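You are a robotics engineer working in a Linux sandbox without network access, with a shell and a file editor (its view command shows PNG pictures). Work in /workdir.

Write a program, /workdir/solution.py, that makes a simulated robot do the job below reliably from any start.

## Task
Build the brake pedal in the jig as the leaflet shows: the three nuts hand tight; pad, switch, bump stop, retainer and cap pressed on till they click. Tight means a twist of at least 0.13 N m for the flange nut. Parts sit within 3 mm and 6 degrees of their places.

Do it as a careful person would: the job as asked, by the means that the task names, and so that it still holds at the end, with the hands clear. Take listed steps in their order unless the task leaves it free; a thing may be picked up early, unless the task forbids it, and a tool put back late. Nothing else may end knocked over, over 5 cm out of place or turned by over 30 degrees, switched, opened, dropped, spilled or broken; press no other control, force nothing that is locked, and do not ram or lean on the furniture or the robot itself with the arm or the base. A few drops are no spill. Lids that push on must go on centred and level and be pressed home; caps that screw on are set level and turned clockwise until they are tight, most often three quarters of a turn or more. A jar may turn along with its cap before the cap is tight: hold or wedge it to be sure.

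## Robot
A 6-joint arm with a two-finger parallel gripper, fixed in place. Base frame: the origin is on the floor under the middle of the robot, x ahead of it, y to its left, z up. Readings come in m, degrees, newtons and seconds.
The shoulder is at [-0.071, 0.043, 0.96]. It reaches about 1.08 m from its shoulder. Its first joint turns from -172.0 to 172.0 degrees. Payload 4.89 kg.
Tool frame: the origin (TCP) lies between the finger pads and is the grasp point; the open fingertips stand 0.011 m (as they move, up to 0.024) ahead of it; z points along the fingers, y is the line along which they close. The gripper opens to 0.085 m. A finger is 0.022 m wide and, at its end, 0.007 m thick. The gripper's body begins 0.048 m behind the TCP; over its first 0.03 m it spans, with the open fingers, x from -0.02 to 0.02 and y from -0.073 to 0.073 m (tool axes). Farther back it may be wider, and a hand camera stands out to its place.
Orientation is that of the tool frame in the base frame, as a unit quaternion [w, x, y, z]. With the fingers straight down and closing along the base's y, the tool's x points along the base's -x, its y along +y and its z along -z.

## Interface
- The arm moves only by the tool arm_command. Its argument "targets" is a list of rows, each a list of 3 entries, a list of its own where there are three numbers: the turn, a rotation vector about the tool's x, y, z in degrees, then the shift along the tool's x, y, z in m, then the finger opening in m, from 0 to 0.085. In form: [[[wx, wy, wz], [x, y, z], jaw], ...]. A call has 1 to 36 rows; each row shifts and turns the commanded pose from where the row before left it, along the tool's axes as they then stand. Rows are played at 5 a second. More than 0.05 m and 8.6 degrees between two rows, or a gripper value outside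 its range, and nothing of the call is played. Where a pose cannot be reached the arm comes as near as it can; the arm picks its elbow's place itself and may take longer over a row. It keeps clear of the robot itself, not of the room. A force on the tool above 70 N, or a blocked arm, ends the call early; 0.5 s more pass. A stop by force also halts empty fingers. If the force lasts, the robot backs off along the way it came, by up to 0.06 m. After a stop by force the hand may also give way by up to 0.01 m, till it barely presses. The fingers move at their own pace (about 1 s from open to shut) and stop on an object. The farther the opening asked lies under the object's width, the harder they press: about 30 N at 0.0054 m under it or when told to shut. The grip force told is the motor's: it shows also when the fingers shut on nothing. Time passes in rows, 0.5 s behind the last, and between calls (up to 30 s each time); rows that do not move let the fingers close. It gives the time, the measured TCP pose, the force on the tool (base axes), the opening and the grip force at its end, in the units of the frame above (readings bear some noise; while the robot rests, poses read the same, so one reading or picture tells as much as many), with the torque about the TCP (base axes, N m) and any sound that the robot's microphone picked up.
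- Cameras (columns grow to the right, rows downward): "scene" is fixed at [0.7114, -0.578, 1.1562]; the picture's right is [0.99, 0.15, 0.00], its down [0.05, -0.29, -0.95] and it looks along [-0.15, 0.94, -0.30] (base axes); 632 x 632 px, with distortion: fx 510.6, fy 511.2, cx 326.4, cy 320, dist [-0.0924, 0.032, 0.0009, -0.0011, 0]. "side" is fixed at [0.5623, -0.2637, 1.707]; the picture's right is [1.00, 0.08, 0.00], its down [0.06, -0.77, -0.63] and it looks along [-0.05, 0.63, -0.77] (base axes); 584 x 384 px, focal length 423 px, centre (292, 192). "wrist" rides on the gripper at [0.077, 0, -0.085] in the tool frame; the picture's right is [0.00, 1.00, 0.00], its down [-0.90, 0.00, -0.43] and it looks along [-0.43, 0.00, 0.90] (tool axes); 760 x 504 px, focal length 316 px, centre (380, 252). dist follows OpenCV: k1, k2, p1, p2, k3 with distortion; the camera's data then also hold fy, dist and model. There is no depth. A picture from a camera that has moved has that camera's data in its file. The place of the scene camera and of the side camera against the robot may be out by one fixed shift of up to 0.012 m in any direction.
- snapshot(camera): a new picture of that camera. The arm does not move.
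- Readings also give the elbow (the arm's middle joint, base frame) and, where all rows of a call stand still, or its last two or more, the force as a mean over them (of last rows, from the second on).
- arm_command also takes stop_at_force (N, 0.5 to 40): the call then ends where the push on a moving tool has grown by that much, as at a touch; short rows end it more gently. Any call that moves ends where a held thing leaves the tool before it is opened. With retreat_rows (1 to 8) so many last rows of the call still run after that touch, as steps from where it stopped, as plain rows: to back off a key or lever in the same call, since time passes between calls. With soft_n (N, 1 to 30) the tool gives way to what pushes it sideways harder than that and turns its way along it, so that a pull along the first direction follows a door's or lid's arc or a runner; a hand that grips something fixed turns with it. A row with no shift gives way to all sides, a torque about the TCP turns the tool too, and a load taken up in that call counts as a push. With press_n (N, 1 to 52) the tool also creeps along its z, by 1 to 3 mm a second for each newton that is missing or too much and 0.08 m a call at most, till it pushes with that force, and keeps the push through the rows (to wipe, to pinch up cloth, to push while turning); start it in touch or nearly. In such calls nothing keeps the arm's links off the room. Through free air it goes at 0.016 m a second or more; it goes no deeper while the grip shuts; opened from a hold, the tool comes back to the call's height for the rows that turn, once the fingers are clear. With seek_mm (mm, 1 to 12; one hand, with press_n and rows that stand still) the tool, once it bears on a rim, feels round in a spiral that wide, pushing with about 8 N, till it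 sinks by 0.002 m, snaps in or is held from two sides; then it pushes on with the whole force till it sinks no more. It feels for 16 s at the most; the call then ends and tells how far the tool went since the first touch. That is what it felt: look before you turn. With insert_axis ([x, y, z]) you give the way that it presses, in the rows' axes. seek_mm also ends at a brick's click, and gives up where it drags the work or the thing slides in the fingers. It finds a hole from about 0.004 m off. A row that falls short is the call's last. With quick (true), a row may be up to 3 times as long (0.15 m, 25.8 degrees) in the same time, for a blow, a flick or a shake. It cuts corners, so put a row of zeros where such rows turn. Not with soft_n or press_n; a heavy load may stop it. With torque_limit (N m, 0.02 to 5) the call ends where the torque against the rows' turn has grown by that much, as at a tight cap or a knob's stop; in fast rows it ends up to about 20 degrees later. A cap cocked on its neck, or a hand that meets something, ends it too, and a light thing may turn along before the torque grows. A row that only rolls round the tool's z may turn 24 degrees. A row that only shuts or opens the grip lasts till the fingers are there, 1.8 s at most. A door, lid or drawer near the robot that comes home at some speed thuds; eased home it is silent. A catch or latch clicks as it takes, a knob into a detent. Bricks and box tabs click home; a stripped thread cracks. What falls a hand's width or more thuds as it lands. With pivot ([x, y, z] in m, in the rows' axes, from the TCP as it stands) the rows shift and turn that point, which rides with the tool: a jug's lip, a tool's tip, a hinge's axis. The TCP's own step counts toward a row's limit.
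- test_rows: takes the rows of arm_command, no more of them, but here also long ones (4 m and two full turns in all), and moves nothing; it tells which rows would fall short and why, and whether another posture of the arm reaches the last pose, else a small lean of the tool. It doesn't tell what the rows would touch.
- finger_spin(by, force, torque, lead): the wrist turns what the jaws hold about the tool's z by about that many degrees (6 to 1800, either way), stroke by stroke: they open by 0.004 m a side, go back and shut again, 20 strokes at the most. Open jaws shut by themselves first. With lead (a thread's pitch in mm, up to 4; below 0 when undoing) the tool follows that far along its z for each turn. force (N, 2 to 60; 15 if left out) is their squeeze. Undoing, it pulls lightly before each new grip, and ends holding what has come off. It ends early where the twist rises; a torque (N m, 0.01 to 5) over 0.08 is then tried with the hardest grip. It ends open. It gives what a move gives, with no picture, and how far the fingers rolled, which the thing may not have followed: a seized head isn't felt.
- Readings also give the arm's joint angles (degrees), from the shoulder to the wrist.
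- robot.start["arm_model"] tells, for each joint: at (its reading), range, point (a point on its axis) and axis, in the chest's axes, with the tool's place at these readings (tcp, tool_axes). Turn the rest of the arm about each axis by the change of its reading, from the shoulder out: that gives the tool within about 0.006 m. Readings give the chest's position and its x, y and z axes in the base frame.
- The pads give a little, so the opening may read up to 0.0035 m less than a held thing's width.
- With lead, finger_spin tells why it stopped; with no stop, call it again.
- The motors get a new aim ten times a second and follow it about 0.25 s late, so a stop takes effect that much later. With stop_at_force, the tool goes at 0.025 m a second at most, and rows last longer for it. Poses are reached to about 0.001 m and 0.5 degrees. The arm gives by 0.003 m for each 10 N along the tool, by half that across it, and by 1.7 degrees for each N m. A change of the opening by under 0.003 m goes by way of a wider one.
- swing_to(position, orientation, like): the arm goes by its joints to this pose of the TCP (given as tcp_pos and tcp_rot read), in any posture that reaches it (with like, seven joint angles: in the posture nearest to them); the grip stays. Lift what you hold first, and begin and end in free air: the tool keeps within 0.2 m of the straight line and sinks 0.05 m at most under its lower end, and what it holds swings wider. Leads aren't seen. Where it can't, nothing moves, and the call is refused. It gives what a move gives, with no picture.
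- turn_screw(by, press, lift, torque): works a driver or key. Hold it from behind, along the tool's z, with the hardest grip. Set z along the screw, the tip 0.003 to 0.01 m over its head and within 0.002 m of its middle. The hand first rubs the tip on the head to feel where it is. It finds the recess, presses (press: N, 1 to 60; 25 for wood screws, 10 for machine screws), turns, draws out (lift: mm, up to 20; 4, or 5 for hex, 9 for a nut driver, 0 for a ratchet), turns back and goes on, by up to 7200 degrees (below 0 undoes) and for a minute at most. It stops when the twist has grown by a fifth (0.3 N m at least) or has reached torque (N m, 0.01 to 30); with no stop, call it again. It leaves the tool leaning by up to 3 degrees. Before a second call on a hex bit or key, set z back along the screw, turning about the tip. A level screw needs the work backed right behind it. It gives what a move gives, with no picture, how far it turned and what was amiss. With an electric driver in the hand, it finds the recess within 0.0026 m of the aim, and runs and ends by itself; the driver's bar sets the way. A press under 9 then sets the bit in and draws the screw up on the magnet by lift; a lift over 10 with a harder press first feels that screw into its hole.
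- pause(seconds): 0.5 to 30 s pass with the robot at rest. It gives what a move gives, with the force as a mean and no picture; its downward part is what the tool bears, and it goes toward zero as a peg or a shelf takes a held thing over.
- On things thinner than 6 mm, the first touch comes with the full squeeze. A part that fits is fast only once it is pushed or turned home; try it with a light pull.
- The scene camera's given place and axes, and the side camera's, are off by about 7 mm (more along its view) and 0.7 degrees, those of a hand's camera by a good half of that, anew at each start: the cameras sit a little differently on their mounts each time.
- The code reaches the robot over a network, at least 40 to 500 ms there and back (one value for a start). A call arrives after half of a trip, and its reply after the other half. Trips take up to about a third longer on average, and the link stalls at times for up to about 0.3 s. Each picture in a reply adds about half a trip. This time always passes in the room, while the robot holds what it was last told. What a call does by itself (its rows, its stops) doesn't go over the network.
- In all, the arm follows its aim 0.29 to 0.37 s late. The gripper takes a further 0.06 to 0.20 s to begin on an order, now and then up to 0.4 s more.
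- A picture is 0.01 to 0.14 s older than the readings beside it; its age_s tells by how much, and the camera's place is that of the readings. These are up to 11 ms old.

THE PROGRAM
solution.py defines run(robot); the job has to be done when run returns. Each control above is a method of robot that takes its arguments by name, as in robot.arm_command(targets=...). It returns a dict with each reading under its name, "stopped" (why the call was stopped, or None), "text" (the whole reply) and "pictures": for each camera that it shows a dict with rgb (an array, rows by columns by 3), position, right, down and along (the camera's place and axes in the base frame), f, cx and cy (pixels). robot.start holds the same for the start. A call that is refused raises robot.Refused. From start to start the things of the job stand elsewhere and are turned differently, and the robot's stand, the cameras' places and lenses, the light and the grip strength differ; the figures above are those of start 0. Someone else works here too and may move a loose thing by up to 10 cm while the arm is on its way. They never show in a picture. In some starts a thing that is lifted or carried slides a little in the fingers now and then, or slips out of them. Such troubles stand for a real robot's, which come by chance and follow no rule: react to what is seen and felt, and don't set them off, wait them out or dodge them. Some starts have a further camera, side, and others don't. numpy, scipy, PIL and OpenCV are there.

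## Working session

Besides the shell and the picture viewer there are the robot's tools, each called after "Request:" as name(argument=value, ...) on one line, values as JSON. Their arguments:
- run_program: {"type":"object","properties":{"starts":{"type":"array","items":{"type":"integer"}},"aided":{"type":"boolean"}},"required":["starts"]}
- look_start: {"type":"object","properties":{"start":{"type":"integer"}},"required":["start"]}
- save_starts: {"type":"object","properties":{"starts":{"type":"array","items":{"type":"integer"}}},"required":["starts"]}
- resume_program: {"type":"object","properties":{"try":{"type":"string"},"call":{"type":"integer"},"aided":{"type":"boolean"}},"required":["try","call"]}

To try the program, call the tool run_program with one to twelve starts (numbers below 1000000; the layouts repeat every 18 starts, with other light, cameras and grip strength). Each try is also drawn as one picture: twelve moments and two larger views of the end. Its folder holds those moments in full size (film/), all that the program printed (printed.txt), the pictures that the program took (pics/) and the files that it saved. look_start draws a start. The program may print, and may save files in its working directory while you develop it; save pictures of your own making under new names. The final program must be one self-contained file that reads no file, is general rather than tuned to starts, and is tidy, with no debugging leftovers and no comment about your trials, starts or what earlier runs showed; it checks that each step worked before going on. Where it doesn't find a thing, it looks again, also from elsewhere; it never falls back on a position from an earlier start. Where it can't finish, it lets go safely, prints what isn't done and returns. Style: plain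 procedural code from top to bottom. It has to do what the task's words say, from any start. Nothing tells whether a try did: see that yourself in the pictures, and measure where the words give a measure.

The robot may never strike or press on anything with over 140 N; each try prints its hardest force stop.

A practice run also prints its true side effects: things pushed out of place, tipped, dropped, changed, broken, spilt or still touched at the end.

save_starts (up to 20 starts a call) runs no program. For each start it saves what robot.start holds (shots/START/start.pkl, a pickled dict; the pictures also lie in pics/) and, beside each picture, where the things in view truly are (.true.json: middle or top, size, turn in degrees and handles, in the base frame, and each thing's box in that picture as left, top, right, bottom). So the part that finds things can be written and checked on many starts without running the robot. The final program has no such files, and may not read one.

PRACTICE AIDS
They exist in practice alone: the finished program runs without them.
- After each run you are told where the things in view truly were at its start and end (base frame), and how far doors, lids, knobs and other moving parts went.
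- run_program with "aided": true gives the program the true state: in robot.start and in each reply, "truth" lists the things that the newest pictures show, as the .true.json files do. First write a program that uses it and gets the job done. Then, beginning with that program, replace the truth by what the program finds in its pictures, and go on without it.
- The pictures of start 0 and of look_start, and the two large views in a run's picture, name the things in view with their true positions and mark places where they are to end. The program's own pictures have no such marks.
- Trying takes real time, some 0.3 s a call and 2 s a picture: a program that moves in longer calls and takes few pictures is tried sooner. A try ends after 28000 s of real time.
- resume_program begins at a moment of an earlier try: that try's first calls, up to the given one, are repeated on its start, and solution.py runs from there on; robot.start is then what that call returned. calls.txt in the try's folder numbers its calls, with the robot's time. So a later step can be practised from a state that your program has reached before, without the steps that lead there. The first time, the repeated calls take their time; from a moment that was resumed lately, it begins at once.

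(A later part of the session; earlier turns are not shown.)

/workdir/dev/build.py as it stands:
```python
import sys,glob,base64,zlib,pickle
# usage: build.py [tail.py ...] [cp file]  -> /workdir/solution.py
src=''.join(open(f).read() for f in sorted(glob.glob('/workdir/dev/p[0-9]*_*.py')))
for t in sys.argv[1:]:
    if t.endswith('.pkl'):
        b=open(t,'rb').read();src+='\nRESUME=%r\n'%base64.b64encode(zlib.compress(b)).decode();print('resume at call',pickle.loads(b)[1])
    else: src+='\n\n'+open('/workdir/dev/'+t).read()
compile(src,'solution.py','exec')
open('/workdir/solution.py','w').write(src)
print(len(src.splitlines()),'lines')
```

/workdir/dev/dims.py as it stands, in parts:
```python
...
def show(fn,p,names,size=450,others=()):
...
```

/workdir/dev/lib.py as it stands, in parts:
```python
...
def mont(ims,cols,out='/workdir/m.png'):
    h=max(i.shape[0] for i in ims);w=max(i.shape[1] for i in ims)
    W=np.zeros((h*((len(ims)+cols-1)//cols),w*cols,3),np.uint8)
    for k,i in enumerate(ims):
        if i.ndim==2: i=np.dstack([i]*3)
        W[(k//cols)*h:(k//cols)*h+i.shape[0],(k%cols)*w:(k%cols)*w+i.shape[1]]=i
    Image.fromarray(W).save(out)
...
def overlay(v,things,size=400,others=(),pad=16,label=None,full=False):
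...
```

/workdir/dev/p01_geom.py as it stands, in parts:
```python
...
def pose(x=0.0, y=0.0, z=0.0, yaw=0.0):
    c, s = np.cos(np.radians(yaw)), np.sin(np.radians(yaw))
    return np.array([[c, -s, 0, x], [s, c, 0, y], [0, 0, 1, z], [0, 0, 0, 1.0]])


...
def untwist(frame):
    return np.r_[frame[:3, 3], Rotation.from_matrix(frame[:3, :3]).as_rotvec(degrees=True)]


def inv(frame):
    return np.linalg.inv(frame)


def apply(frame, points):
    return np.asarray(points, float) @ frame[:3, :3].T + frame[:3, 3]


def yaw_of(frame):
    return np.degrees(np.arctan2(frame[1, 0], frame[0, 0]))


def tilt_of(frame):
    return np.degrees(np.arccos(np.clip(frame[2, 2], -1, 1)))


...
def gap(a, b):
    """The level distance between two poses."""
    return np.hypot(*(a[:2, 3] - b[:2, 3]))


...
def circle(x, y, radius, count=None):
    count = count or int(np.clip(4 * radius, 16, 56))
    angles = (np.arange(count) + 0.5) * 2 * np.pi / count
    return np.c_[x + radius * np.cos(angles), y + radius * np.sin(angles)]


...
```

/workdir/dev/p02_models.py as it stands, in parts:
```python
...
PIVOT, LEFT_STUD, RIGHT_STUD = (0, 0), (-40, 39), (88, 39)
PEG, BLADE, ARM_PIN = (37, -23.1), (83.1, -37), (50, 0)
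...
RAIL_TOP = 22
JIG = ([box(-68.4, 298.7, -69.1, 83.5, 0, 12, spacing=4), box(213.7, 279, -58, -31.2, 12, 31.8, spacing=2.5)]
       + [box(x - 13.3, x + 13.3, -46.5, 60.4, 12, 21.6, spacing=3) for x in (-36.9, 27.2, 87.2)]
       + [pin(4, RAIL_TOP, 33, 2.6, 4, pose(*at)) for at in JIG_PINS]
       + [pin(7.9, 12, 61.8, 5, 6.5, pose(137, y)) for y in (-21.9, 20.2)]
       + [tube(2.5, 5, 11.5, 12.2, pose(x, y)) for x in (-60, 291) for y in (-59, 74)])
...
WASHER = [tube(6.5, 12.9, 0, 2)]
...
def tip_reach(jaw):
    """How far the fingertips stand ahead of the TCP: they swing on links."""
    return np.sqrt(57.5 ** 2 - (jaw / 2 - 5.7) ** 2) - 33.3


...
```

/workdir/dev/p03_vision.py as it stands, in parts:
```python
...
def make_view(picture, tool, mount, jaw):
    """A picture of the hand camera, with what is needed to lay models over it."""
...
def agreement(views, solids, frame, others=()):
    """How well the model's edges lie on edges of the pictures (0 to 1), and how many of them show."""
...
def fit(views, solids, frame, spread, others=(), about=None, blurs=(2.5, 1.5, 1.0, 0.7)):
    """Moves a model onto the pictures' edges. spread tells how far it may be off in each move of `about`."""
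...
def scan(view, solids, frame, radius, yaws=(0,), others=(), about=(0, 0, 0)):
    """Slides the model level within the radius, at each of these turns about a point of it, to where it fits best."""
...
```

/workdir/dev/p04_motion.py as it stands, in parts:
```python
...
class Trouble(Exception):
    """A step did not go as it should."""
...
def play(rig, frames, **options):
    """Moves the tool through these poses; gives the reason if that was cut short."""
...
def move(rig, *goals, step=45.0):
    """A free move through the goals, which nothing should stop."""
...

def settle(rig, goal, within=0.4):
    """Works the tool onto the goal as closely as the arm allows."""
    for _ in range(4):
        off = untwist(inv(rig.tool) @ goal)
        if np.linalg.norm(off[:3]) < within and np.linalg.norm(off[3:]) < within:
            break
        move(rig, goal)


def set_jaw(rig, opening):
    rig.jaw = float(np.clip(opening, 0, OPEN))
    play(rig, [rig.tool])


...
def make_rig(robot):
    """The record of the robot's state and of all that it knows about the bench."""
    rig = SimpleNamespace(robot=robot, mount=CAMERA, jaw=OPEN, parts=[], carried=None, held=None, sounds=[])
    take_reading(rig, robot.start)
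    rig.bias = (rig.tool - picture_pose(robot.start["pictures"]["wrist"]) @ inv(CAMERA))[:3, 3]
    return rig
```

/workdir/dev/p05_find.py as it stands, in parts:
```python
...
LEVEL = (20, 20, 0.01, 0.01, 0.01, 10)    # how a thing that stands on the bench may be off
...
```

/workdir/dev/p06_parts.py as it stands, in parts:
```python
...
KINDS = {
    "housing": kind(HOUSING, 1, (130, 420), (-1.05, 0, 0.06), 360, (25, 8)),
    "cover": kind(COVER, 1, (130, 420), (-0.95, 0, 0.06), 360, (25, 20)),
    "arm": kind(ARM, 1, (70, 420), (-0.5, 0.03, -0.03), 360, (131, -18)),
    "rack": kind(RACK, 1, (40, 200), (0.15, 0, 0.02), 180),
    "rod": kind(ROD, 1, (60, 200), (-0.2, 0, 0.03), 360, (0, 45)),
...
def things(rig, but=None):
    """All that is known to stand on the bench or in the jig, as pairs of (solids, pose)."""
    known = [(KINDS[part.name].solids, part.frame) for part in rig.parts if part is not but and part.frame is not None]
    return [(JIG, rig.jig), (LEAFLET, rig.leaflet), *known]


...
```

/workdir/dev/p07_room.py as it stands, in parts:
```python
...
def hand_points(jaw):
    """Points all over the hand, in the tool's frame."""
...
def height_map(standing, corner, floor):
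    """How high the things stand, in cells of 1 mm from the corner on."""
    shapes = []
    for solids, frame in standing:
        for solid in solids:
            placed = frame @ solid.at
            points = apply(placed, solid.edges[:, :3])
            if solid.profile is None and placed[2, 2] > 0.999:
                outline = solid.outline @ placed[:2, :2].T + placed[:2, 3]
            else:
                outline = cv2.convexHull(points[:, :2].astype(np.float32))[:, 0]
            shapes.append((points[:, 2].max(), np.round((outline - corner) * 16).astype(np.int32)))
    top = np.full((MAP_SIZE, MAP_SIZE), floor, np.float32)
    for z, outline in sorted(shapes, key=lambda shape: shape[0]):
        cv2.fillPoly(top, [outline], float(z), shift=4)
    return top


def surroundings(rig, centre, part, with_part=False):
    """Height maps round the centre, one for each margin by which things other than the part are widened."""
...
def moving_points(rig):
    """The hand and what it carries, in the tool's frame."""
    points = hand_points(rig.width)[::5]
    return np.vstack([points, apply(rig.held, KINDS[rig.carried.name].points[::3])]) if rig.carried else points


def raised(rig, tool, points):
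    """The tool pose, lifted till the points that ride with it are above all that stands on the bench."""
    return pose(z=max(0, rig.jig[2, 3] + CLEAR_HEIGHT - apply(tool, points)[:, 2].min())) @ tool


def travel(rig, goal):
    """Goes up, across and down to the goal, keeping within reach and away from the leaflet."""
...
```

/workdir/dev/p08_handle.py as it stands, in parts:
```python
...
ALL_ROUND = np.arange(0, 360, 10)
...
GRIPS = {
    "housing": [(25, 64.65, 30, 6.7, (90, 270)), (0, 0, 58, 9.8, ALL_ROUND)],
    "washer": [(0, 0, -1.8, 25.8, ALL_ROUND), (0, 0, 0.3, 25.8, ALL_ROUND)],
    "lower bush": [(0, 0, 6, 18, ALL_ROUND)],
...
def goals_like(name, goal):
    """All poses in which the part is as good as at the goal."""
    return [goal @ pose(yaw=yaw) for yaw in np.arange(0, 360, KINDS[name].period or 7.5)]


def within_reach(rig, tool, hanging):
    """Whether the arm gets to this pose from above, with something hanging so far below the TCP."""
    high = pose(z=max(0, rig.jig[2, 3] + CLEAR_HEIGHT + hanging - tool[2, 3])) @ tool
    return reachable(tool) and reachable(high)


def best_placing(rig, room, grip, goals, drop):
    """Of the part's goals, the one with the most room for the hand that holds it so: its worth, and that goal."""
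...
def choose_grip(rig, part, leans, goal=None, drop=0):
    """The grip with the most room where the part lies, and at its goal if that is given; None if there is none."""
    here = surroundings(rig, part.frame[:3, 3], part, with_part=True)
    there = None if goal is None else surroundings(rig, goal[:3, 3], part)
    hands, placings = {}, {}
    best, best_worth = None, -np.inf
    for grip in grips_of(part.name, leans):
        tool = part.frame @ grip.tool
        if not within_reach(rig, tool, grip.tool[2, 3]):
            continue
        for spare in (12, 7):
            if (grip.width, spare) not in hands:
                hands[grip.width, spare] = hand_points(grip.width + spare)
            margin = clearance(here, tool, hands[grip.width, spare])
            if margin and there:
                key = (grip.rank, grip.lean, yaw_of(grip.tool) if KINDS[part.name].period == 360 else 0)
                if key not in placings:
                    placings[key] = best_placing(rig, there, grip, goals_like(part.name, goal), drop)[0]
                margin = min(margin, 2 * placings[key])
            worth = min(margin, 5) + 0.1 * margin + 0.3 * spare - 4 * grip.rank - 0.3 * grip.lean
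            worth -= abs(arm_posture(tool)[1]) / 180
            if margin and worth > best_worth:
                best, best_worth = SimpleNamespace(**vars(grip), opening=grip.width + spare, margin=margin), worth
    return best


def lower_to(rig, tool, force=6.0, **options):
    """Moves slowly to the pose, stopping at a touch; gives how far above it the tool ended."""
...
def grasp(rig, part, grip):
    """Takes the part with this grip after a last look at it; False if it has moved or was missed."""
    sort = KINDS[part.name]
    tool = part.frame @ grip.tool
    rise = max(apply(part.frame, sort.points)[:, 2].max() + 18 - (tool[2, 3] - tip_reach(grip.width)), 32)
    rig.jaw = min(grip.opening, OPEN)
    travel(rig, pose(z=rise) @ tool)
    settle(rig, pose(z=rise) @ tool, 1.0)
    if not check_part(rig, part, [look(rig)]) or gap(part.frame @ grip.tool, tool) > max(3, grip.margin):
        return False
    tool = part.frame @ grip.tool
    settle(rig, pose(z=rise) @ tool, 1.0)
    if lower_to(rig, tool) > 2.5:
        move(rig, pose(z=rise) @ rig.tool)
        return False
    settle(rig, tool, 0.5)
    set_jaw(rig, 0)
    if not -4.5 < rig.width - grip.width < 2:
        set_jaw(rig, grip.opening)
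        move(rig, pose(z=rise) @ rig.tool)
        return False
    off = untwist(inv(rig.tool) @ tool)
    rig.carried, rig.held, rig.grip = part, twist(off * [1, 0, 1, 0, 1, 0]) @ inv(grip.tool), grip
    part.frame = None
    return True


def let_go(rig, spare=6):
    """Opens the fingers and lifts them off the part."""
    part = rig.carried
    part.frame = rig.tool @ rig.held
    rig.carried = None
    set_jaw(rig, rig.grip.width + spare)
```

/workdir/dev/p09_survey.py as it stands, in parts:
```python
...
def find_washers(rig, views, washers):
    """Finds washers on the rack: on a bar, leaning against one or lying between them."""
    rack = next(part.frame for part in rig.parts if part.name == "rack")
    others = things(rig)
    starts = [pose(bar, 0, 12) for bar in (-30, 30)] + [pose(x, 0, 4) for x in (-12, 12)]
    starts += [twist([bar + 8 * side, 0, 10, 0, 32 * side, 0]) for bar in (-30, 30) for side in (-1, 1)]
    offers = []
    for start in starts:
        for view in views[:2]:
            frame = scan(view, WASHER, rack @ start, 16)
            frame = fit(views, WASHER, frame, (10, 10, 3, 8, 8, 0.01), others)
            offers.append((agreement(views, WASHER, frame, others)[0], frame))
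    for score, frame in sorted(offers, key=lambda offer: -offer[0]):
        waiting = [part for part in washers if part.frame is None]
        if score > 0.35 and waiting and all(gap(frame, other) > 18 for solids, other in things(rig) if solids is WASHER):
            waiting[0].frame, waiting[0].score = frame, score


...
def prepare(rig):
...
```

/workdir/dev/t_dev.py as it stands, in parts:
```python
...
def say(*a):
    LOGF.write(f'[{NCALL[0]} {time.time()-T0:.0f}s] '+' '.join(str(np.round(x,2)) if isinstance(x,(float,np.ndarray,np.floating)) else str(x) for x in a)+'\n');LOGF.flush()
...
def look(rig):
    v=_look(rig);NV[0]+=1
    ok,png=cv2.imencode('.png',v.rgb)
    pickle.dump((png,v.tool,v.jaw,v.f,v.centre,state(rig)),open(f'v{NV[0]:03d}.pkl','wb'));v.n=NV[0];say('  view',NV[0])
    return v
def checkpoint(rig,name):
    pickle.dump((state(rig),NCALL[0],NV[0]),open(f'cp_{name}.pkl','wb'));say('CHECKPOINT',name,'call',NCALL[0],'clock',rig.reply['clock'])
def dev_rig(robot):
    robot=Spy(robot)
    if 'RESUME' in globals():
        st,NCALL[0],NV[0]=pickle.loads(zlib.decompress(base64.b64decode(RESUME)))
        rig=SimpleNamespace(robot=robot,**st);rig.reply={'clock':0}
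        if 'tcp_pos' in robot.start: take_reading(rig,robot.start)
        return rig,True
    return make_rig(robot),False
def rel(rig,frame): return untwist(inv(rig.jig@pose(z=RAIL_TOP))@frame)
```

```bash
cd /workdir; grep -v '  > ' runs/011_start2/log.txt | cut -c1-120
```

```text
[1 1s] long [ 1.09 -0.27  0.2  -0.14 -0.09 -0.16] [ 423.   482.9 1000.2]
[2 2s] still [ 1.09 -0.47  0.2  -0.11  0.02 -0.16] [ 423.   482.7 1000.2]
[3 3s] down10 [ 1.29 -0.47 -0.2  -0.11  0.02 -0.16] [423.2 482.7 989.8]
[4 3s] down10 [ 1.09 -0.57  0.5  -0.11  0.02 -0.16] [423.  482.6 980.5]
[5 5s] down10 [ 1.19 -0.47  0.6  -0.11  0.02 -0.16] [423.1 482.7 970.6]
[6 6s] guard12 [ 2.29 -1.17 -0.3  -0.11  0.02 -0.16] [424.2 482.  957.7]
[7 6s] guard12 [ 0.49  0.43  0.4  -0.14 -0.09 -0.16] [422.4 483.6 946.4]
[8 7s] guard12 [-0.01  1.13  0.   -0.11  0.02 -0.16] [421.9 484.3 934. ]
[9 9s] guard12 [ 0.09  1.03 -0.1  -0.11  0.02 -0.16] [422.  484.2 921.9]
[10 9s] still [-0.01  0.93 -0.1  -0.11  0.02 -0.16] [421.9 484.1 921.9]
[11 10s] still4 [-0.01  0.93 -0.1  -0.11  0.02 -0.16] [421.9 484.1 921.9]
[12 13s] long [ 1.46  1.58  0.1   0.02 -0.16 -0.08] [ 324.1  571.7 1000.1]
[13 14s] still [ 1.46  1.58  0.1   0.02 -0.16 -0.24] [ 324.1  571.7 1000.1]
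[14 15s] down10 [ 1.66  0.78  0.1   0.02 -0.16 -0.24] [324.3 570.9 990.1]
[15 16s] down10 [ 1.36  1.78 -0.5   0.02 -0.16 -0.24] [324.  571.9 979.5]
[16 16s] down10 [ 1.26  0.48 -2.5   0.02 -0.16 -0.24] [323.9 570.6 967.5]
[17 17s] guard12 [ 1.06  0.08 -1.4   0.02 -0.16 -0.24] [323.7 570.2 956.6]
[18 19s] guard12 [ 1.06  0.08 -0.9   0.02 -0.16 -0.24] [323.7 570.2 945.1]
[19 20s] guard12 [ 0.66  0.58 -1.2   0.02 -0.16 -0.24] [323.3 570.7 932.8]
[20 21s] guard12 [ 1.36 -0.52 -0.3   0.02 -0.16 -0.24] [324.  569.6 921.7]
[21 21s] still [ 1.36 -0.52 -0.1   0.02 -0.16 -0.24] [324.  569.6 921.9]
[22 24s] still4 [ 1.36 -0.52 -0.1   0.02 -0.16 -0.24] [324.  569.6 921.9]
[23 25s] long [ 0.34  1.08  1.9  -0.16 -0.2   0.05] [ 417.4  557.8 1001.9]
[24 26s] still [ 0.14  1.08  1.8  -0.16 -0.2   0.15] [ 417.2  557.8 1001.8]
[25 28s] down10 [ 0.34  1.08  1.8  -0.16 -0.2   0.15] [417.4 557.8 991.8]
[26 28s] down10 [ 0.04  0.78  0.2  -0.16 -0.2   0.15] [417.1 557.5 980.2]
[27 29s] down10 [ 0.04  0.98  0.5  -0.16 -0.2   0.15] [417.1 557.7 970.5]
[28 30s] guard12 [ 0.24 -0.02 -1.5  -0.16 -0.2   0.15] [417.3 556.7 956.5]
[29 31s] guard12 [ 0.74  0.38 -0.6  -0.16 -0.2   0.15] [417.8 557.1 945.4]
[30 33s] guard12 [-0.06 -0.22  0.4  -0.16 -0.2   0.15] [417.  556.5 934.4]
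[31 34s] guard12 [-0.46  1.18 -0.3  -0.16 -0.2   0.15] [416.6 557.9 921.7]
[32 34s] still [-0.56  1.08 -0.3  -0.16 -0.2   0.15] [416.5 557.8 921.7]
[33 35s] still4 [-0.56  1.08 -0.3  -0.16 -0.2   0.15] [416.5 557.8 921.7]
[34 38s] long [ 0.59 -0.44 -0.5   0.08 -0.14  0.04] [470.2 570.1 999.5]
[35 38s] still [ 0.49 -0.44 -0.5   0.08 -0.14  0.15] [470.1 570.1 999.5]
[36 39s] down10 [ 1.09 -1.24 -0.2   0.08 -0.14  0.15] [470.7 569.3 989.8]
[37 41s] down10 [ 0.89  0.16  0.6   0.08 -0.14  0.15] [470.5 570.7 980.6]
[38 41s] down10 [ 0.59 -0.24  0.5   0.08 -0.14  0.15] [470.2 570.3 970.5]
[39 42s] guard12 [-1.21  0.56  0.6   0.08 -0.14  0.15] [468.4 571.1 958.6]
[40 43s] guard12 [-0.11  0.66 -0.3   0.08 -0.14  0.15] [469.5 571.2 945.7]
[41 45s] guard12 [ 1.09  1.36 -0.8   0.08 -0.14  0.15] [470.7 571.9 933.2]
[42 46s] guard12 [ 0.39 -0.04 -0.8   0.08 -0.14  0.15] [470.  570.5 921.2]
[43 47s] still [ 0.39  0.06 -0.6   0.08 -0.14  0.15] [470.  570.6 921.4]
[44 47s] still4 [ 0.39  0.06 -0.7   0.08 -0.14  0.15] [470.  570.6 921.3]
[45 50s] long [ 0.72 -0.57  1.1   0.23 -0.1   0.  ] [ 457.9  444.8 1001.1]
[46 51s] still [ 0.62 -0.47  0.9   0.09  0.07 -0.16] [ 457.8  444.9 1000.9]
[47 52s] down10 [-0.28  0.53  1.    0.09  0.07 -0.16] [456.9 445.9 991. ]
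[48 53s] down10 [-0.48 -1.07  0.1   0.09  0.07 -0.16] [456.7 444.3 980.1]
[49 54s] down10 [-1.08 -0.17  0.6   0.09  0.07 -0.16] [456.1 445.2 970.6]
[50 55s] guard12 [ 1.22  0.83  0.5   0.09  0.07 -0.16] [458.4 446.2 958.5]
[51 56s] guard12 [ 0.02  0.43 -0.6   0.09  0.07 -0.16] [457.2 445.8 945.4]
[52 57s] guard12 [ 0.62 -0.47  0.3   0.09  0.07 -0.16] [457.8 444.9 934.3]
[53 58s] guard12 [ 0.42  0.33 -0.7   0.09  0.07 -0.16] [457.6 445.7 921.3]
[54 58s] still [ 0.42  0.23 -0.5   0.09  0.07 -0.16] [457.6 445.6 921.5]
[55 59s] still4 [ 0.42  0.23 -0.5   0.09  0.07 -0.16] [457.6 445.6 921.5]
```

```bash
cd /workdir/dev; python - <<'E'
s=open('p04_motion.py').read()
a=s.index('def settle');b=s.index('def set_jaw')
s=s[:a]+'''def settle(rig, goal, within=0.5, point=(0, 0, 0)):
    """Works the tool onto the goal, and above all a point that rides with it, as closely as the arm allows."""
    for _ in range(6):
        off = apply(goal, point) - apply(rig.tool, point)
        if np.linalg.norm(untwist(inv(rig.tool) @ goal)[3:]) > 0.5:
            move(rig, goal)
        elif np.hypot(*off[:2]) > within or abs(off[2]) > max(within, 0.7):
            move(rig, pose(*off) @ rig.tool)
        else:
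            break


'''+s[b:]
s=s.replace(", held=None, sounds=[])",", held=None)")
open('p04_motion.py','w').write(s)
s=open('p08_handle.py').read()
s=s.replace("(0, 0, 58, 9.8, ALL_ROUND)","(0, 0, 62.5, 9.6, ALL_ROUND)")
open('p08_handle.py','w').write(s)
E
cat > p10_insert.py <<'E'


# ---------------------------------------------------------------- putting a part in its place

def step(name, base, place, entry, finish="rest", drop=0):
    """place: in the base part's frame; entry: how far above it the part meets what guides it; drop: let go so high."""
    return SimpleNamespace(name=name, base=base, place=pose(*place), entry=entry, finish=finish, drop=drop)


STEPS = [
    step("housing", "jig", (0, 0, RAIL_TOP), 11),
    step("washer", "housing", (*PIVOT, 5), 86, drop=21),
    step("lower bush", "housing", (*PIVOT, 7), 84, drop=9),
    step("bump stop", "housing", (*PEG, 5), 16, "click"),
    step("switch", "housing", (*BLADE, 5), 14, "click"),
    step("arm", "housing", (*PIVOT, 11), 80),
    step("upper bush", "housing", (*PIVOT, 24), 67),
    step("rod", "arm", (*ARM_PIN, 16.7), 32),
    step("sleeve", "housing", (*PIVOT, 40), 51),
    step("retainer", "arm", (*ARM_PIN, 26.1), 10, "click"),
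    step("spacer", "housing", (*LEFT_STUD, 5), 77),
    step("spacer", "housing", (*RIGHT_STUD, 5), 77),
    step("spring", "housing", (*PIVOT, 40, 0.6), 51),
    step("washer", "housing", (*PIVOT, 55), 36),
    step("cover", "housing", (*PIVOT, 60), 31),
    step("nut", "housing", (*LEFT_STUD, 65.3), 16.7, "screw"),
    step("nut", "housing", (*RIGHT_STUD, 65.3), 16.7, "screw"),
    step("nut", "housing", (*PIVOT, 65.3), 25.6, "screw"),
    step("pad", "arm", (246.7, -44.5, 0.5), 45.5, "click"),
    step("cap", "housing", (*PIVOT, 82), 9, "click"),
]


def place_of(rig, job):
    base = rig.jig if job.base == "jig" else next(part.frame for part in rig.parts if part.name == job.base)
    return base @ job.place


def assembly(rig):
    """The jig with all that is fitted in it, as one model in the base frame."""
    members = [(KINDS[part.name].solids, part.frame) for part in rig.parts if part.fitted]
    return [SimpleNamespace(**{**vars(solid), "at": frame @ solid.at, "centre": apply(frame, solid.centre)})
            for solids, frame in [(JIG, rig.jig), *members] for solid in solids]


def sight(rig, goal):
    """Looks at the carried part over its goal: corrects how it is held and gives the goal as it is seen."""
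    view, solids, built = look(rig), KINDS[rig.carried.name].solids, assembly(rig)
    pads = view.tool @ pose(z=tip_reach(rig.grip.width) - 6)
    frame = fit([view], solids, view.tool @ rig.held, (0.6, 0.3, 0.6, 1, 2, 1), [(built, np.eye(4))], pads)
    say('  held moved', untwist(inv(pads) @ frame @ inv(view.tool @ rig.held) @ pads), agreement([view], solids, frame, [(built, np.eye(4))]))
    rig.held = inv(view.tool) @ frame
    shift = fit([view], built, np.eye(4), (1, 1, 0.1, 0.02, 0.02, 0.2), [(solids, frame)], pose(*goal[:3, 3]))
    say('  goal moved', untwist(inv(goal) @ shift @ goal), agreement([view], built, shift, [(solids, frame)]))
    return shift @ goal


def hold_over(rig, goal, height, within=0.5):
    settle(rig, pose(z=height) @ goal @ inv(rig.held), within, rig.held[:3, 3])


def height_over(rig, goal):
    return (rig.tool @ rig.held)[2, 3] - goal[2, 3]


def bring_over(rig, job):
    """Carries the part to just above its place; gives the pose in which it is to end."""
    goal = place_of(rig, job)
    room = surroundings(rig, goal[:3, 3], rig.carried)
    held = SimpleNamespace(tool=inv(rig.held), width=rig.grip.width)
    worth, goal = best_placing(rig, room, held, goals_like(job.name, goal), job.drop)
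    say('placing', worth, rel(rig, goal))
    travel(rig, pose(z=job.entry + 8) @ goal @ inv(rig.held))
    hold_over(rig, goal, job.entry + 8, 1.0)
    goal = sight(rig, goal)
    hold_over(rig, goal, job.entry + 3)
    return goal
E
cat > t_c.py <<'E'
def do_step(rig,k):
    job=STEPS[k];say('=== STEP',k,job.name)
    goal=place_of(rig,job)
    part=min((p for p in rig.parts if p.name==job.name and not p.fitted),key=lambda p:gap(p.frame,goal))
    grip=choose_grip(rig,part,(0,10,-10),goal,job.drop)
    say({a:b for a,b in vars(grip).items() if a!='tool'},yaw_of(grip.tool))
    ok=grasp(rig,part,grip);say('grasp',ok,rig.width,grip.width)
    if not ok: raise Trouble('grasp')
    move(rig,pose(z=20)@rig.tool,step=10)
    goal=bring_over(rig,job)
    checkpoint(rig,f'over{k}')
    for i in range(3):
        left=lower_to(rig,pose(z=job.drop-2)@goal@inv(rig.held))
        say('lowered: off',untwist(inv(goal)@rig.tool@rig.held),rig.force)
        if left<4: break
        hold_over(rig,goal,height_over(rig,goal)+2)
    if job.finish=='click':
        for f in (12,20,30,40):
            play(rig,[rig.tool]*5,press_n=f);say('pressed',f,untwist(inv(goal)@rig.tool@rig.held),rig.reply['text'][-200:])
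            if 'click' in rig.reply['text']: break
    look(rig)
    let_go(rig)
    part.frame,part.fitted=goal,True
    move(rig,raised(rig,rig.tool,moving_points(rig)),step=25)
    look(rig)
    checkpoint(rig,f'done{k}')
def run(robot):
    global VERBOSE
    rig,resumed=dev_rig(robot)
    if not resumed:
        prepare(rig)
        checkpoint(rig,'prepared')
    VERBOSE=True
    for k in range(sum(p.fitted for p in rig.parts),LAST): do_step(rig,k)
LAST=5
E
python build.py t_dev.py t_c.py ../runs/010_start4/cp_prepared.pkl
```

```text
resume at call 46
1313 lines
```

Request:
resume_program(try="010_start4", call=46, aided=true)

```text
start 4: the program crashed; ended at 180 s after 24 calls; force stops 0; side effects: none; picture: runs/012_start4/film.png
truly, at the start (base frame, m): pedal housing middle [0.347, 0.691, 0.786], turned -172.0 degrees; bare pedal arm middle [0.327, 0.377, 0.763], turned -37.0 degrees; thrust washer middle [0.506, 0.159, 0.753], turned -43.0 degrees; flanged bush middle [0.613, 0.032, 0.748], turned 121.0 degrees; spacer tube middle [0.507, 0.063, 0.768], turned 125.0 degrees; thrust washer middle [0.542, 0.116, 0.753], turned -31.0 degrees; flanged bush middle [0.589, 0.171, 0.748], turned -75.0 degrees; spacer tube middle [0.638, 0.066, 0.768], turned -60.0 degrees; push rod middle [0.074, 0.56, 0.745], turned -134.0 degrees; spring sleeve middle [0.594, 0.247, 0.748], turned -72.0 degrees; return spring middle [0.796, 0.176, 0.747], turned -146.0 degrees; housing cover middle [0.09, 0.663, 0.751], turned -53.0 degrees; ribbed pad middle [0.625, 0.292, 0.765], turned 137.0 degrees; rod retainer middle [0.526, 0.2, 0.746], turned -79.0 degrees; bump stop middle [0.617, 0.218, 0.754], turned -135.0 degrees; stop lamp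 switch middle [0.675, 0.347, 0.755], turned 80.0 degrees
truly, at the end (base frame, m): pedal housing middle [0.377, 0.504, 0.808], turned -45.0 degrees; bare pedal arm middle [0.327, 0.377, 0.763], turned -37.0 degrees; thrust washer middle [0.528, 0.179, 0.741], turned -113.0 degrees; flanged bush middle [0.613, 0.032, 0.748], turned 121.0 degrees; spacer tube middle [0.507, 0.063, 0.768], turned 125.0 degrees; thrust washer middle [0.542, 0.116, 0.753], turned -31.0 degrees; flanged bush middle [0.589, 0.171, 0.748], turned -75.0 degrees; spacer tube middle [0.638, 0.066, 0.768], turned -60.0 degrees; push rod middle [0.074, 0.56, 0.745], turned -134.0 degrees; spring sleeve middle [0.594, 0.247, 0.748], turned -72.0 degrees; return spring middle [0.796, 0.176, 0.747], turned -146.0 degrees; housing cover middle [0.09, 0.663, 0.751], turned -53.0 degrees; ribbed pad middle [0.625, 0.292, 0.765], turned 137.0 degrees; rod retainer middle [0.526, 0.202, 0.746], turned -79.0 degrees; bump stop middle [0.617, 0.218, 0.754], turned -135.0 degrees; stop lamp switch middle [0.675, 0.347, 0.755], turned 80.0 degrees
Traceback (most recent call last):
  File "solution.py", line 1310, in run
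    for k in range(sum(p.fitted for p in rig.parts),LAST): do_step(rig,k)
                                                           ~~~~~~~^^^^^^^
  File "solution.py", line 1284, in do_step
    if not ok: raise Trouble('grasp')
               ^^^^^^^^^^^^^^^^^^^^^^
<run_path>.Trouble: grasp
```

```bash
cd /workdir; cut -c1-230 runs/012_start4/log.txt; head -3 runs/012_start4/calls.txt; tail -2 runs/012_start4/calls.txt
```

```text
[46 89s] === STEP 0 housing
[46 89s] {'width': 6.7, 'lean': 0, 'rank': 0, 'opening': 18.7, 'margin': 8} -0.0
[47 93s]   > arm_command 20 {} p [354.2 634.7 873.8] F [-0.2, -0.3, -0.3] T [-0.02, -0.01, 0.01] w 18.6 g 0.1  
[48 94s]   view 22
[49 97s]   > arm_command 20 {'stop_at_force': 6.0} p [354.7 635.  792. ] F [1.1, 0.0, 0.1] T [-0.03, 0.0, 0.06] w 18.6 g 0.1  
[50 99s]   > arm_command 1 {} p [353.7 634.2 794.7] F [0.7, 0.2, 0.8] T [-0.02, -0.01, 0.03] w 18.6 g 0.1  
[51 100s]   > arm_command 1 {} p [354.8 634.8 795.6] F [0.3, -0.4, 0.1] T [0.0, 0.01, 0.01] w 18.6 g 0.0  
[52 101s]   > arm_command 1 {} p [353.9 634.3 794.6] F [-0.6, -0.1, 0.1] T [-0.01, 0.03, 0.0] w 18.6 g 0.0  
[53 103s]   > arm_command 1 {} p [353.9 634.2 794.7] F [-0.9, 0.4, 0.2] T [-0.03, 0.0, 0.08] w 7.0 g 37.6  {'mean force': [-0.27, 0.09, -0.04]}
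[53 103s] grasp True 7.0 6.7
[54 105s]   > arm_command 2 {} p [353.6 635.1 813.8] F [0.2, 0.5, -4.0] T [-0.14, -0.03, -0.02] w 7.0 g 37.4  
[54 105s] placing 8.5 [-0.  0.  0. -0. -0.  0.]
[55 114s]   > arm_command 32 {} p [417.4 544.1 836.3] F [-0.5, -0.8, -4.8] T [0.13, -0.1, -0.01] w 7.0 g 37.3  
[56 116s]   view 23
[56 116s]   held moved [-0.39  0.01 -0.52  0.25  0.06  0.19] (0.7114715850514652, 577)
[56 117s]   goal moved [ 0.02 -0.31 -0.03  0.    0.    0.04] (0.8122409346316363, 94)
[57 118s]   > arm_command 1 {} p [417.2 543.1 830.7] F [-0.4, 0.6, -3.9] T [0.1, -0.15, 0.0] w 7.0 g 37.7  
[57 118s] CHECKPOINT over0 call 57 clock 156.3
[58 121s]   > arm_command 5 {'stop_at_force': 6.0} p [417.5 543.4 816.7] F [-0.4, 0.1, -2.7] T [0.04, 0.01, -0.02] w 7.0 g 37.5 stopped in row 5: the force on the tool changed by as much as was asked; the commanded pos 
[58 121s] lowered: off [ 0.35  0.03  0.58 -0.07 -0.1  -0.02] [-0.4  0.1 -2.7]
[59 123s]   view 24
[60 125s]   > arm_command 1 {} p [418.  542.7 816.8] F [0.2, 0.4, -0.3] T [0.03, 0.02, 0.04] w 12.3 g 0.2  {'mean force': [-0.13, 0.23, -0.81]}
[61 127s]   > arm_command 7 {} p [417.6 543.3 892.2] F [-0.2, -0.4, 0.1] T [-0.03, 0.01, -0.01] w 12.3 g 0.0  
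[62 129s]   view 25
[62 129s] CHECKPOINT done0 call 62 clock 162.6
[62 129s] === STEP 1 washer
[62 129s] {'width': 25.8, 'lean': 0, 'rank': 0, 'opening': 37.8, 'margin': np.float64(2.8603365841761694)} 50.0
[63 134s]   > arm_command 23 {} p [505.6 157.9 806.9] F [-0.4, -0.8, -0.2] T [-0.01, 0.03, 0.02] w 37.4 g 0.1  
[64 136s]   > arm_command 1 {} p [505.7 159.1 806.5] F [0.8, 0.1, -0.2] T [0.03, -0.01, -0.03] w 37.4 g 0.0  
[65 137s]   view 26
[66 140s]   > arm_command 8 {'stop_at_force': 6.0} p [505.1 158.7 776.2] F [0.2, 0.1, 0.2] T [-0.02, 0.0, 0.01] w 37.4 g 0.0  
[67 142s]   > arm_command 1 {} p [506.1 159.2 775.1] F [-0.6, 0.3, 0.0] T [0.04, -0.01, -0.03] w 37.4 g 0.0  
[68 144s]   > arm_command 1 {} p [508.3 157.2 777.8] F [4.9, -6.9, 4.5] T [-0.18, -0.12, -0.03] w 2.0 g 31.9  {'mean force': [2.94, -5.01, 3.61]}
[69 147s]   > arm_command 1 {} p [508.6 157.1 777.9] F [0.0, -1.2, 0.2] T [-0.02, 0.05, 0.03] w 37.9 g 0.1  {'mean force': [-0.02, -0.03, 0.18]}
[70 148s]   > arm_command 1 {} p [505.8 160.3 807.1] F [-0.9, 0.4, 0.4] T [0.01, 0.0, 0.0] w 37.9 g 0.1  
[70 148s] grasp False 37.9 25.8
1 2.2 s arm_command
2 2.5 s snapshot
3 6.5 s arm_command
69 178.4 s arm_command
70 179.5 s arm_command
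```

```bash
cd /workdir/dev; cat >> lib.py <<'E'
def ldv(run,n):
    png,tool,jaw,f,c,st=pickle.load(open(f'/workdir/runs/{run}/v{n:03d}.pkl','rb'))
    rig=SimpleNamespace(**st)
    return make_view(dict(rgb=cv2.imdecode(png,1),f=f,cx=c[0],cy=c[1]),tool,rig.mount,jaw),rig
def say(*a): print(*a)
def rel(rig,frame): return untwist(inv(rig.jig@pose(z=RAIL_TOP))@frame)
np.set_printoptions(suppress=True,linewidth=200,precision=2)
E
cat > show.py <<'E'
# show.py run n n n ... : full views with all known models overlaid (o suffix = overlay)
from lib import *
ims=[]
for a in sys.argv[2:]:
    v,rig=ldv(sys.argv[1],int(a.rstrip('o')))
    th=things(rig)+([(KINDS[rig.carried.name].solids,v.tool@rig.held)] if rig.carried else [])
    im=overlay(v,th,760,th,full=True,label=a) if a.endswith('o') else np.clip(v.image*0.5+v.rgb*0.5,0,255).astype(np.uint8)
    ims.append(im)
mont(ims,2)
E
python show.py 012_start4 23o 24 25 26o
```

```text
(no output)
```

View /workdir/m.png

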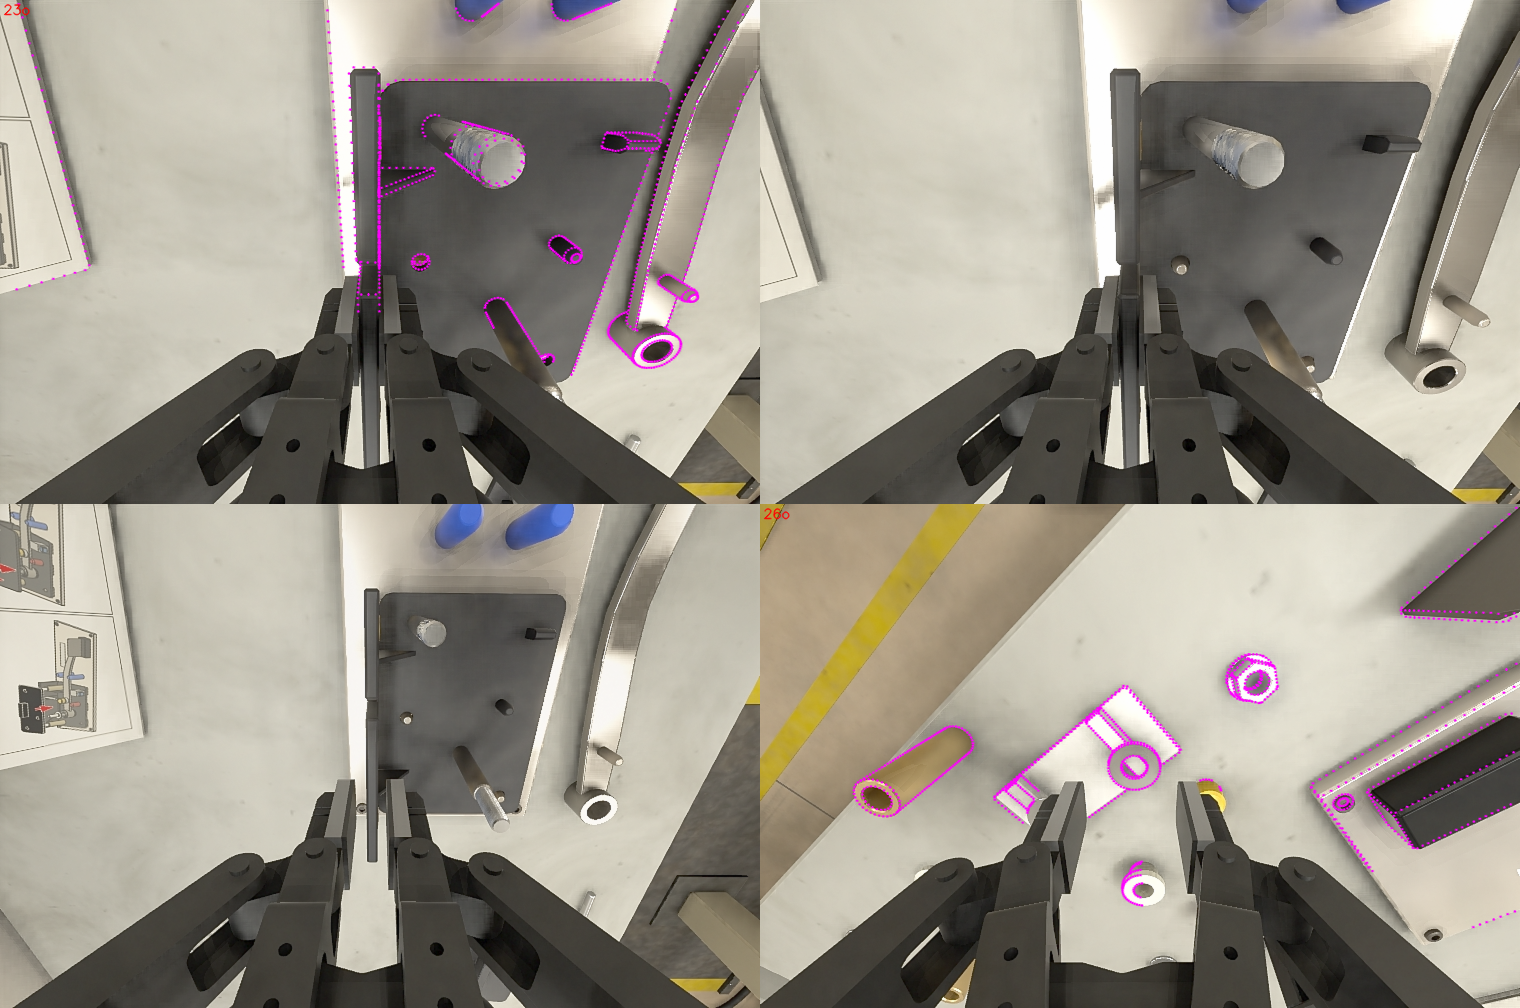

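```bash
cd /workdir/dev; python - <<'E'
s=open('p08_handle.py').read()
s=s.replace("(0, 0, 0.3, 25.8, ALL_ROUND)","(0, 0, 2.5, 25.8, ALL_ROUND)")
s=s.replace("""        if not within_reach(rig, tool, grip.tool[2, 3]):
            continue
        for spare in (12, 7):""","""        if abs(tool[2, 1]) > 0.05 or not within_reach(rig, tool, grip.tool[2, 3]):
            continue
        for spare in (12, 7):""")
s=s.replace("hands[grip.width, spare] = hand_points(grip.width + spare)","hands[grip.width, spare] = np.vstack([hand_points(grip.width + more) for more in (3.5, spare)])")
s=s.replace("""    settle(rig, tool, 0.5)
    set_jaw(rig, 0)""","""    settle(rig, tool, 0.8)
    if part.name == "washer" and grip.rank:
        lower_to(rig, tool @ pose(z=5), 3.0)
    set_jaw(rig, 0)""")
open('p08_handle.py','w').write(s)
s=open('p09_survey.py').read()
s=s.replace("""            frame = fit(views, WASHER, frame, (10, 10, 3, 8, 8, 0.01), others)
""","""            spread = (10, 10, 2, 0.01, 6, 0.01) if tilt_of(start) else LEVEL
            frame = fit(views, WASHER, frame, spread, others, about=pose(*frame[:3, 3], yaw_of(rack)))
""")
s=s.replace("frame = scan(view, WASHER, rack @ start, 16)","frame = scan(view, WASHER, rack @ start, 16)")
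open('p09_survey.py','w').write(s)
s=open('p10_insert.py').read()
s=s.replace('(*PIVOT, 55), 36)','(*PIVOT, 55), 36, drop=2)')
open('p10_insert.py','w').write(s)
s=open('t_c.py').read()
s=s.replace("    VERBOSE=True\n","""    VERBOSE=True
    for p in rig.parts:
        if p.name=='washer' and not p.fitted and tilt_of(p.frame)<15: p.frame=pose(*p.frame[:2,3],rig.jig[2,3]+12,yaw_of(p.frame))
""")
open('t_c.py','w').write(s)
E
python build.py t_dev.py t_c.py ../runs/012_start4/cp_done0.pkl
```

```text
resume at call 62
1318 lines
```

Request:
resume_program(try="012_start4", call=62, aided=true)

```text
start 4: the program crashed; ended at 196 s after 17 calls; force stops 0; side effects: none; picture: runs/013_start4/film.png
truly, at the start (base frame, m): pedal housing middle [0.347, 0.691, 0.786], turned -172.0 degrees; bare pedal arm middle [0.327, 0.377, 0.763], turned -37.0 degrees; thrust washer middle [0.506, 0.159, 0.753], turned -43.0 degrees; flanged bush middle [0.613, 0.032, 0.748], turned 121.0 degrees; spacer tube middle [0.507, 0.063, 0.768], turned 125.0 degrees; thrust washer middle [0.542, 0.116, 0.753], turned -31.0 degrees; flanged bush middle [0.589, 0.171, 0.748], turned -75.0 degrees; spacer tube middle [0.638, 0.066, 0.768], turned -60.0 degrees; push rod middle [0.074, 0.56, 0.745], turned -134.0 degrees; spring sleeve middle [0.594, 0.247, 0.748], turned -72.0 degrees; return spring middle [0.796, 0.176, 0.747], turned -146.0 degrees; housing cover middle [0.09, 0.663, 0.751], turned -53.0 degrees; ribbed pad middle [0.625, 0.292, 0.765], turned 137.0 degrees; rod retainer middle [0.526, 0.2, 0.746], turned -79.0 degrees; bump stop middle [0.617, 0.218, 0.754], turned -135.0 degrees; stop lamp switch middle [0.675, 0.347, 0.755], turned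 80.0 degrees
truly, at the end (base frame, m): pedal housing middle [0.377, 0.504, 0.808], turned -45.0 degrees; bare pedal arm middle [0.327, 0.377, 0.763], turned -37.0 degrees; thrust washer middle [0.354, 0.516, 0.769], turned -9.0 degrees; flanged bush middle [0.613, 0.032, 0.748], turned 121.0 degrees; spacer tube middle [0.507, 0.063, 0.768], turned 125.0 degrees; thrust washer middle [0.542, 0.116, 0.753], turned -31.0 degrees; flanged bush middle [0.589, 0.171, 0.748], turned -75.0 degrees; spacer tube middle [0.638, 0.066, 0.768], turned -60.0 degrees; push rod middle [0.074, 0.56, 0.745], turned -134.0 degrees; spring sleeve middle [0.594, 0.247, 0.748], turned -72.0 degrees; return spring middle [0.796, 0.176, 0.747], turned -146.0 degrees; housing cover middle [0.09, 0.663, 0.751], turned -53.0 degrees; ribbed pad middle [0.625, 0.292, 0.765], turned 137.0 degrees; rod retainer middle [0.526, 0.2, 0.746], turned -79.0 degrees; bump stop middle [0.617, 0.218, 0.754], turned -135.0 degrees; stop lamp switch middle [0.675, 0.347, 0.755], turned 80.0 degrees
Traceback (most recent call last):
  File "solution.py", line 1315, in run
    for k in range(sum(p.fitted for p in rig.parts),LAST): do_step(rig,k)
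                                                           ~~~~~~~^^^^^^^
  File "solution.py", line 1285, in do_step
    say({a:b for a,b in vars(grip).items() if a!='tool'},yaw_of(grip.tool))
                        ~~~~^^^^^^
TypeError: vars() argument must have __dict__ attribute
```

```bash
cd /workdir; cut -c1-330 runs/013_start4/log.txt | grep -v "arm_command [0-9]* {} .* g 0.[0-9]  $"
```

```text
[62 34s] === STEP 1 washer
[62 35s] {'width': 25.8, 'lean': 0, 'rank': 0, 'opening': 37.8, 'margin': np.float64(2.8603365841761694)} 60.0
[65 41s]   view 26
[66 42s]   > arm_command 8 {'stop_at_force': 6.0} p [506.6 157.9 774.8] F [0.2, 0.8, -0.6] T [-0.01, 0.03, 0.02] w 37.5 g 0.1  
[67 44s]   > arm_command 1 {} p [506.6 157.9 775. ] F [0.4, 0.0, 0.5] T [0.01, 0.01, 0.01] w 26.0 g 37.9  {'mean force': [-0.12, 0.03, 0.17]}
[67 44s] grasp True 26.0 25.8
[68 46s]   > arm_command 2 {} p [506.  158.4 794.7] F [-0.2, -0.6, -0.1] T [0.01, -0.01, 0.03] w 26.0 g 37.8  
[68 46s] placing 1.47 [   0.02   -0.31    4.97   -0.      0.   -142.46]
[69 51s]   > arm_command 23 {} p [353.8 516.5 881.8] F [-0.4, 0.0, -0.3] T [0.03, -0.02, -0.01] w 26.0 g 37.4  
[70 52s]   > arm_command 1 {} p [354.  516.8 884.4] F [-0.2, -0.9, 0.3] T [0.02, 0.0, 0.02] w 26.0 g 37.4  
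[71 54s]   view 27
[71 54s]   held moved [-0.13 -0.05 -0.   -0.    0.07 -0.  ] (0.6762574354949339, 105)
[71 55s]   goal moved [-0.23  0.4   0.06  0.01  0.    0.07] (0.7624725234179172, 1416)
[72 56s]   > arm_command 1 {} p [353.4 515.2 879. ] F [-0.5, -0.8, -0.6] T [0.02, 0.02, -0.01] w 26.0 g 37.3  
[73 57s]   > arm_command 1 {} p [353.2 516.3 878.2] F [-0.3, 0.6, 0.1] T [-0.02, 0.02, 0.01] w 26.0 g 37.6  
[74 59s]   > arm_command 1 {} p [353.7 515.3 879.2] F [0.1, 0.5, 0.4] T [-0.01, -0.01, 0.0] w 26.0 g 38.0  
[74 59s] CHECKPOINT over1 call 74 clock 186.9
[75 64s]   > arm_command 18 {'stop_at_force': 6.0} p [353.8 515.9 809.5] F [-0.4, 1.2, -0.2] T [0.02, 0.02, 0.0] w 26.0 g 37.5  
[75 64s] lowered: off [-0.45 -0.49 19.47 -0.28  0.27  0.25] [-0.4  1.2 -0.2]
[76 66s]   view 28
[77 68s]   > arm_command 1 {} p [353.7 515.9 809.4] F [0.4, 1.0, -0.3] T [-0.03, 0.05, 0.0] w 31.5 g 0.0  {'mean force': [0.28, -0.1, -0.06]}
[79 71s]   view 29
[79 71s] CHECKPOINT done1 call 79 clock 195.7
[79 71s] === STEP 2 lower bush
```

```bash
cd /workdir/dev; python - <<'E'
s=open('p07_room.py').read()
a=s.index("            if solid.profile is None and placed[2, 2] > 0.999:");b=s.index("    top = np.full")
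s=s[:a]+'''            if placed[2, 2] < 0.999:
                shapes.append((points[:, 2].max(), cv2.convexHull(points[:, :2].astype(np.float32))[:, 0]))
            elif solid.profile is None:
                shapes.append((points[:, 2].max(), solid.outline @ placed[:2, :2].T + placed[:2, 3]))
            else:
                shapes += [(placed[2, 3] + z, circle(*placed[:2, 3], radius)) for radius, z in solid.profile]
'''+s[b:]
s=s.replace("cv2.fillPoly(top, [outline], float(z), shift=4)","cv2.fillPoly(top, [np.round((outline - corner) * 16).astype(np.int32)], float(z), shift=4)")
open('p07_room.py','w').write(s)
E
cat > e1.py <<'E'
from lib import *
st=pickle.load(open('/workdir/runs/013_start4/cp_done1.pkl','rb'))[0];rig=SimpleNamespace(**st)
for k in range(2,20):
    job=STEPS[k];goal=place_of(rig,job)
    part=min((p for p in rig.parts if p.name==job.name and not p.fitted),key=lambda p:gap(p.frame,goal))
    t=time.time();grip=choose_grip(rig,part,(0,10,-10),goal,job.drop)
    room=surroundings(rig,goal[:3,3],part)
    print(k,job.name,grip and ({a:b for a,b in vars(grip).items() if a!='tool'},round(yaw_of(grip.tool)),best_placing(rig,room,grip,goals_like(job.name,goal),job.drop)[0]),round(time.time()-t,1))
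    part.frame,part.fitted=goal,True
E
OMP_NUM_THREADS=1 python e1.py
```

```text
2 lower bush ({'width': 18, 'lean': 0, 'rank': 0, 'opening': 30, 'margin': np.float64(4.860336164515353)}, -170, np.float64(2.4587208066312125)) 0.4
3 bump stop ({'width': 15.9, 'lean': 0, 'rank': 0, 'opening': 27.9, 'margin': np.float64(7.985343624253177)}, 160, np.float64(3.9787829232376994)) 0.4
4 switch ({'width': 20, 'lean': 0, 'rank': 0, 'opening': 32, 'margin': 8}, -90, np.float64(5.964725573072532)) 0.1
5 arm ({'width': 22.1, 'lean': 0, 'rank': 0, 'opening': 29.1, 'margin': 5}, -180, np.float64(3.5514220473342064)) 0.1
6 upper bush None 0.3
7 rod ({'width': 19.6, 'lean': 10, 'rank': 0, 'opening': 31.6, 'margin': 8}, 60, np.float64(5.140598414592112)) 0.3
8 sleeve ({'width': 17.9, 'lean': 0, 'rank': 0, 'opening': 29.9, 'margin': np.float64(4.972998387705019)}, -170, np.float64(2.4996119172586018)) 0.4
9 retainer ({'width': 17.9, 'lean': 0, 'rank': 0, 'opening': 29.9, 'margin': np.float64(7.6952955953192825)}, -170, np.float64(5.51346331345147)) 0.4
10 spacer ({'width': 16.8, 'lean': 10, 'rank': 0, 'opening': 28.8, 'margin': np.float64(4.7841462201244775)}, 170, np.float64(3.87912451877837)) 0.6
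11 spacer ({'width': 16.8, 'lean': 10, 'rank': 0, 'opening': 28.8, 'margin': np.float64(4.628149214594156)}, 170, np.float64(2.327139251255292)) 0.6
12 spring ({'width': 23, 'lean': 0, 'rank': 0, 'opening': 35, 'margin': np.float64(4.735220601608691)}, -112, np.float64(2.3676103008043454)) 0.2
13 washer ({'width': 25.8, 'lean': 0, 'rank': 0, 'opening': 37.8, 'margin': 5}, 90, np.float64(5.986499407433832)) 0.6
14 cover ({'width': 10.9, 'lean': 0, 'rank': 0, 'opening': 22.9, 'margin': 8}, 0, np.float64(8.500205524220027)) 0.2
15 nut ({'width': 16.7, 'lean': 0, 'rank': 0, 'opening': 28.7, 'margin': np.float64(7.933898783661467)}, 150, np.float64(3.9669493918307337)) 0.2
16 nut ({'width': 16.7, 'lean': 0, 'rank': 0, 'opening': 28.7, 'margin': np.float64(7.933200628870763)}, 150, np.float64(3.9666003144353814)) 0.2
17 nut ({'width': 16.7, 'lean': 0, 'rank': 0, 'opening': 28.7, 'margin': np.float64(7.972999454885958)}, 150, np.float64(3.986499727442979)) 0.2
18 pad ({'width': 67.6, 'lean': 0, 'rank': 0, 'opening': 79.6, 'margin': np.float64(4.7335607244366145)}, -90, np.float64(2.3667803622183072)) 0.2
19 cap ({'width': 16, 'lean': 0, 'rank': 0, 'opening': 28, 'margin': np.float64(7.973000104142968)}, -170, np.float64(3.9170556076270397)) 0.4
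```

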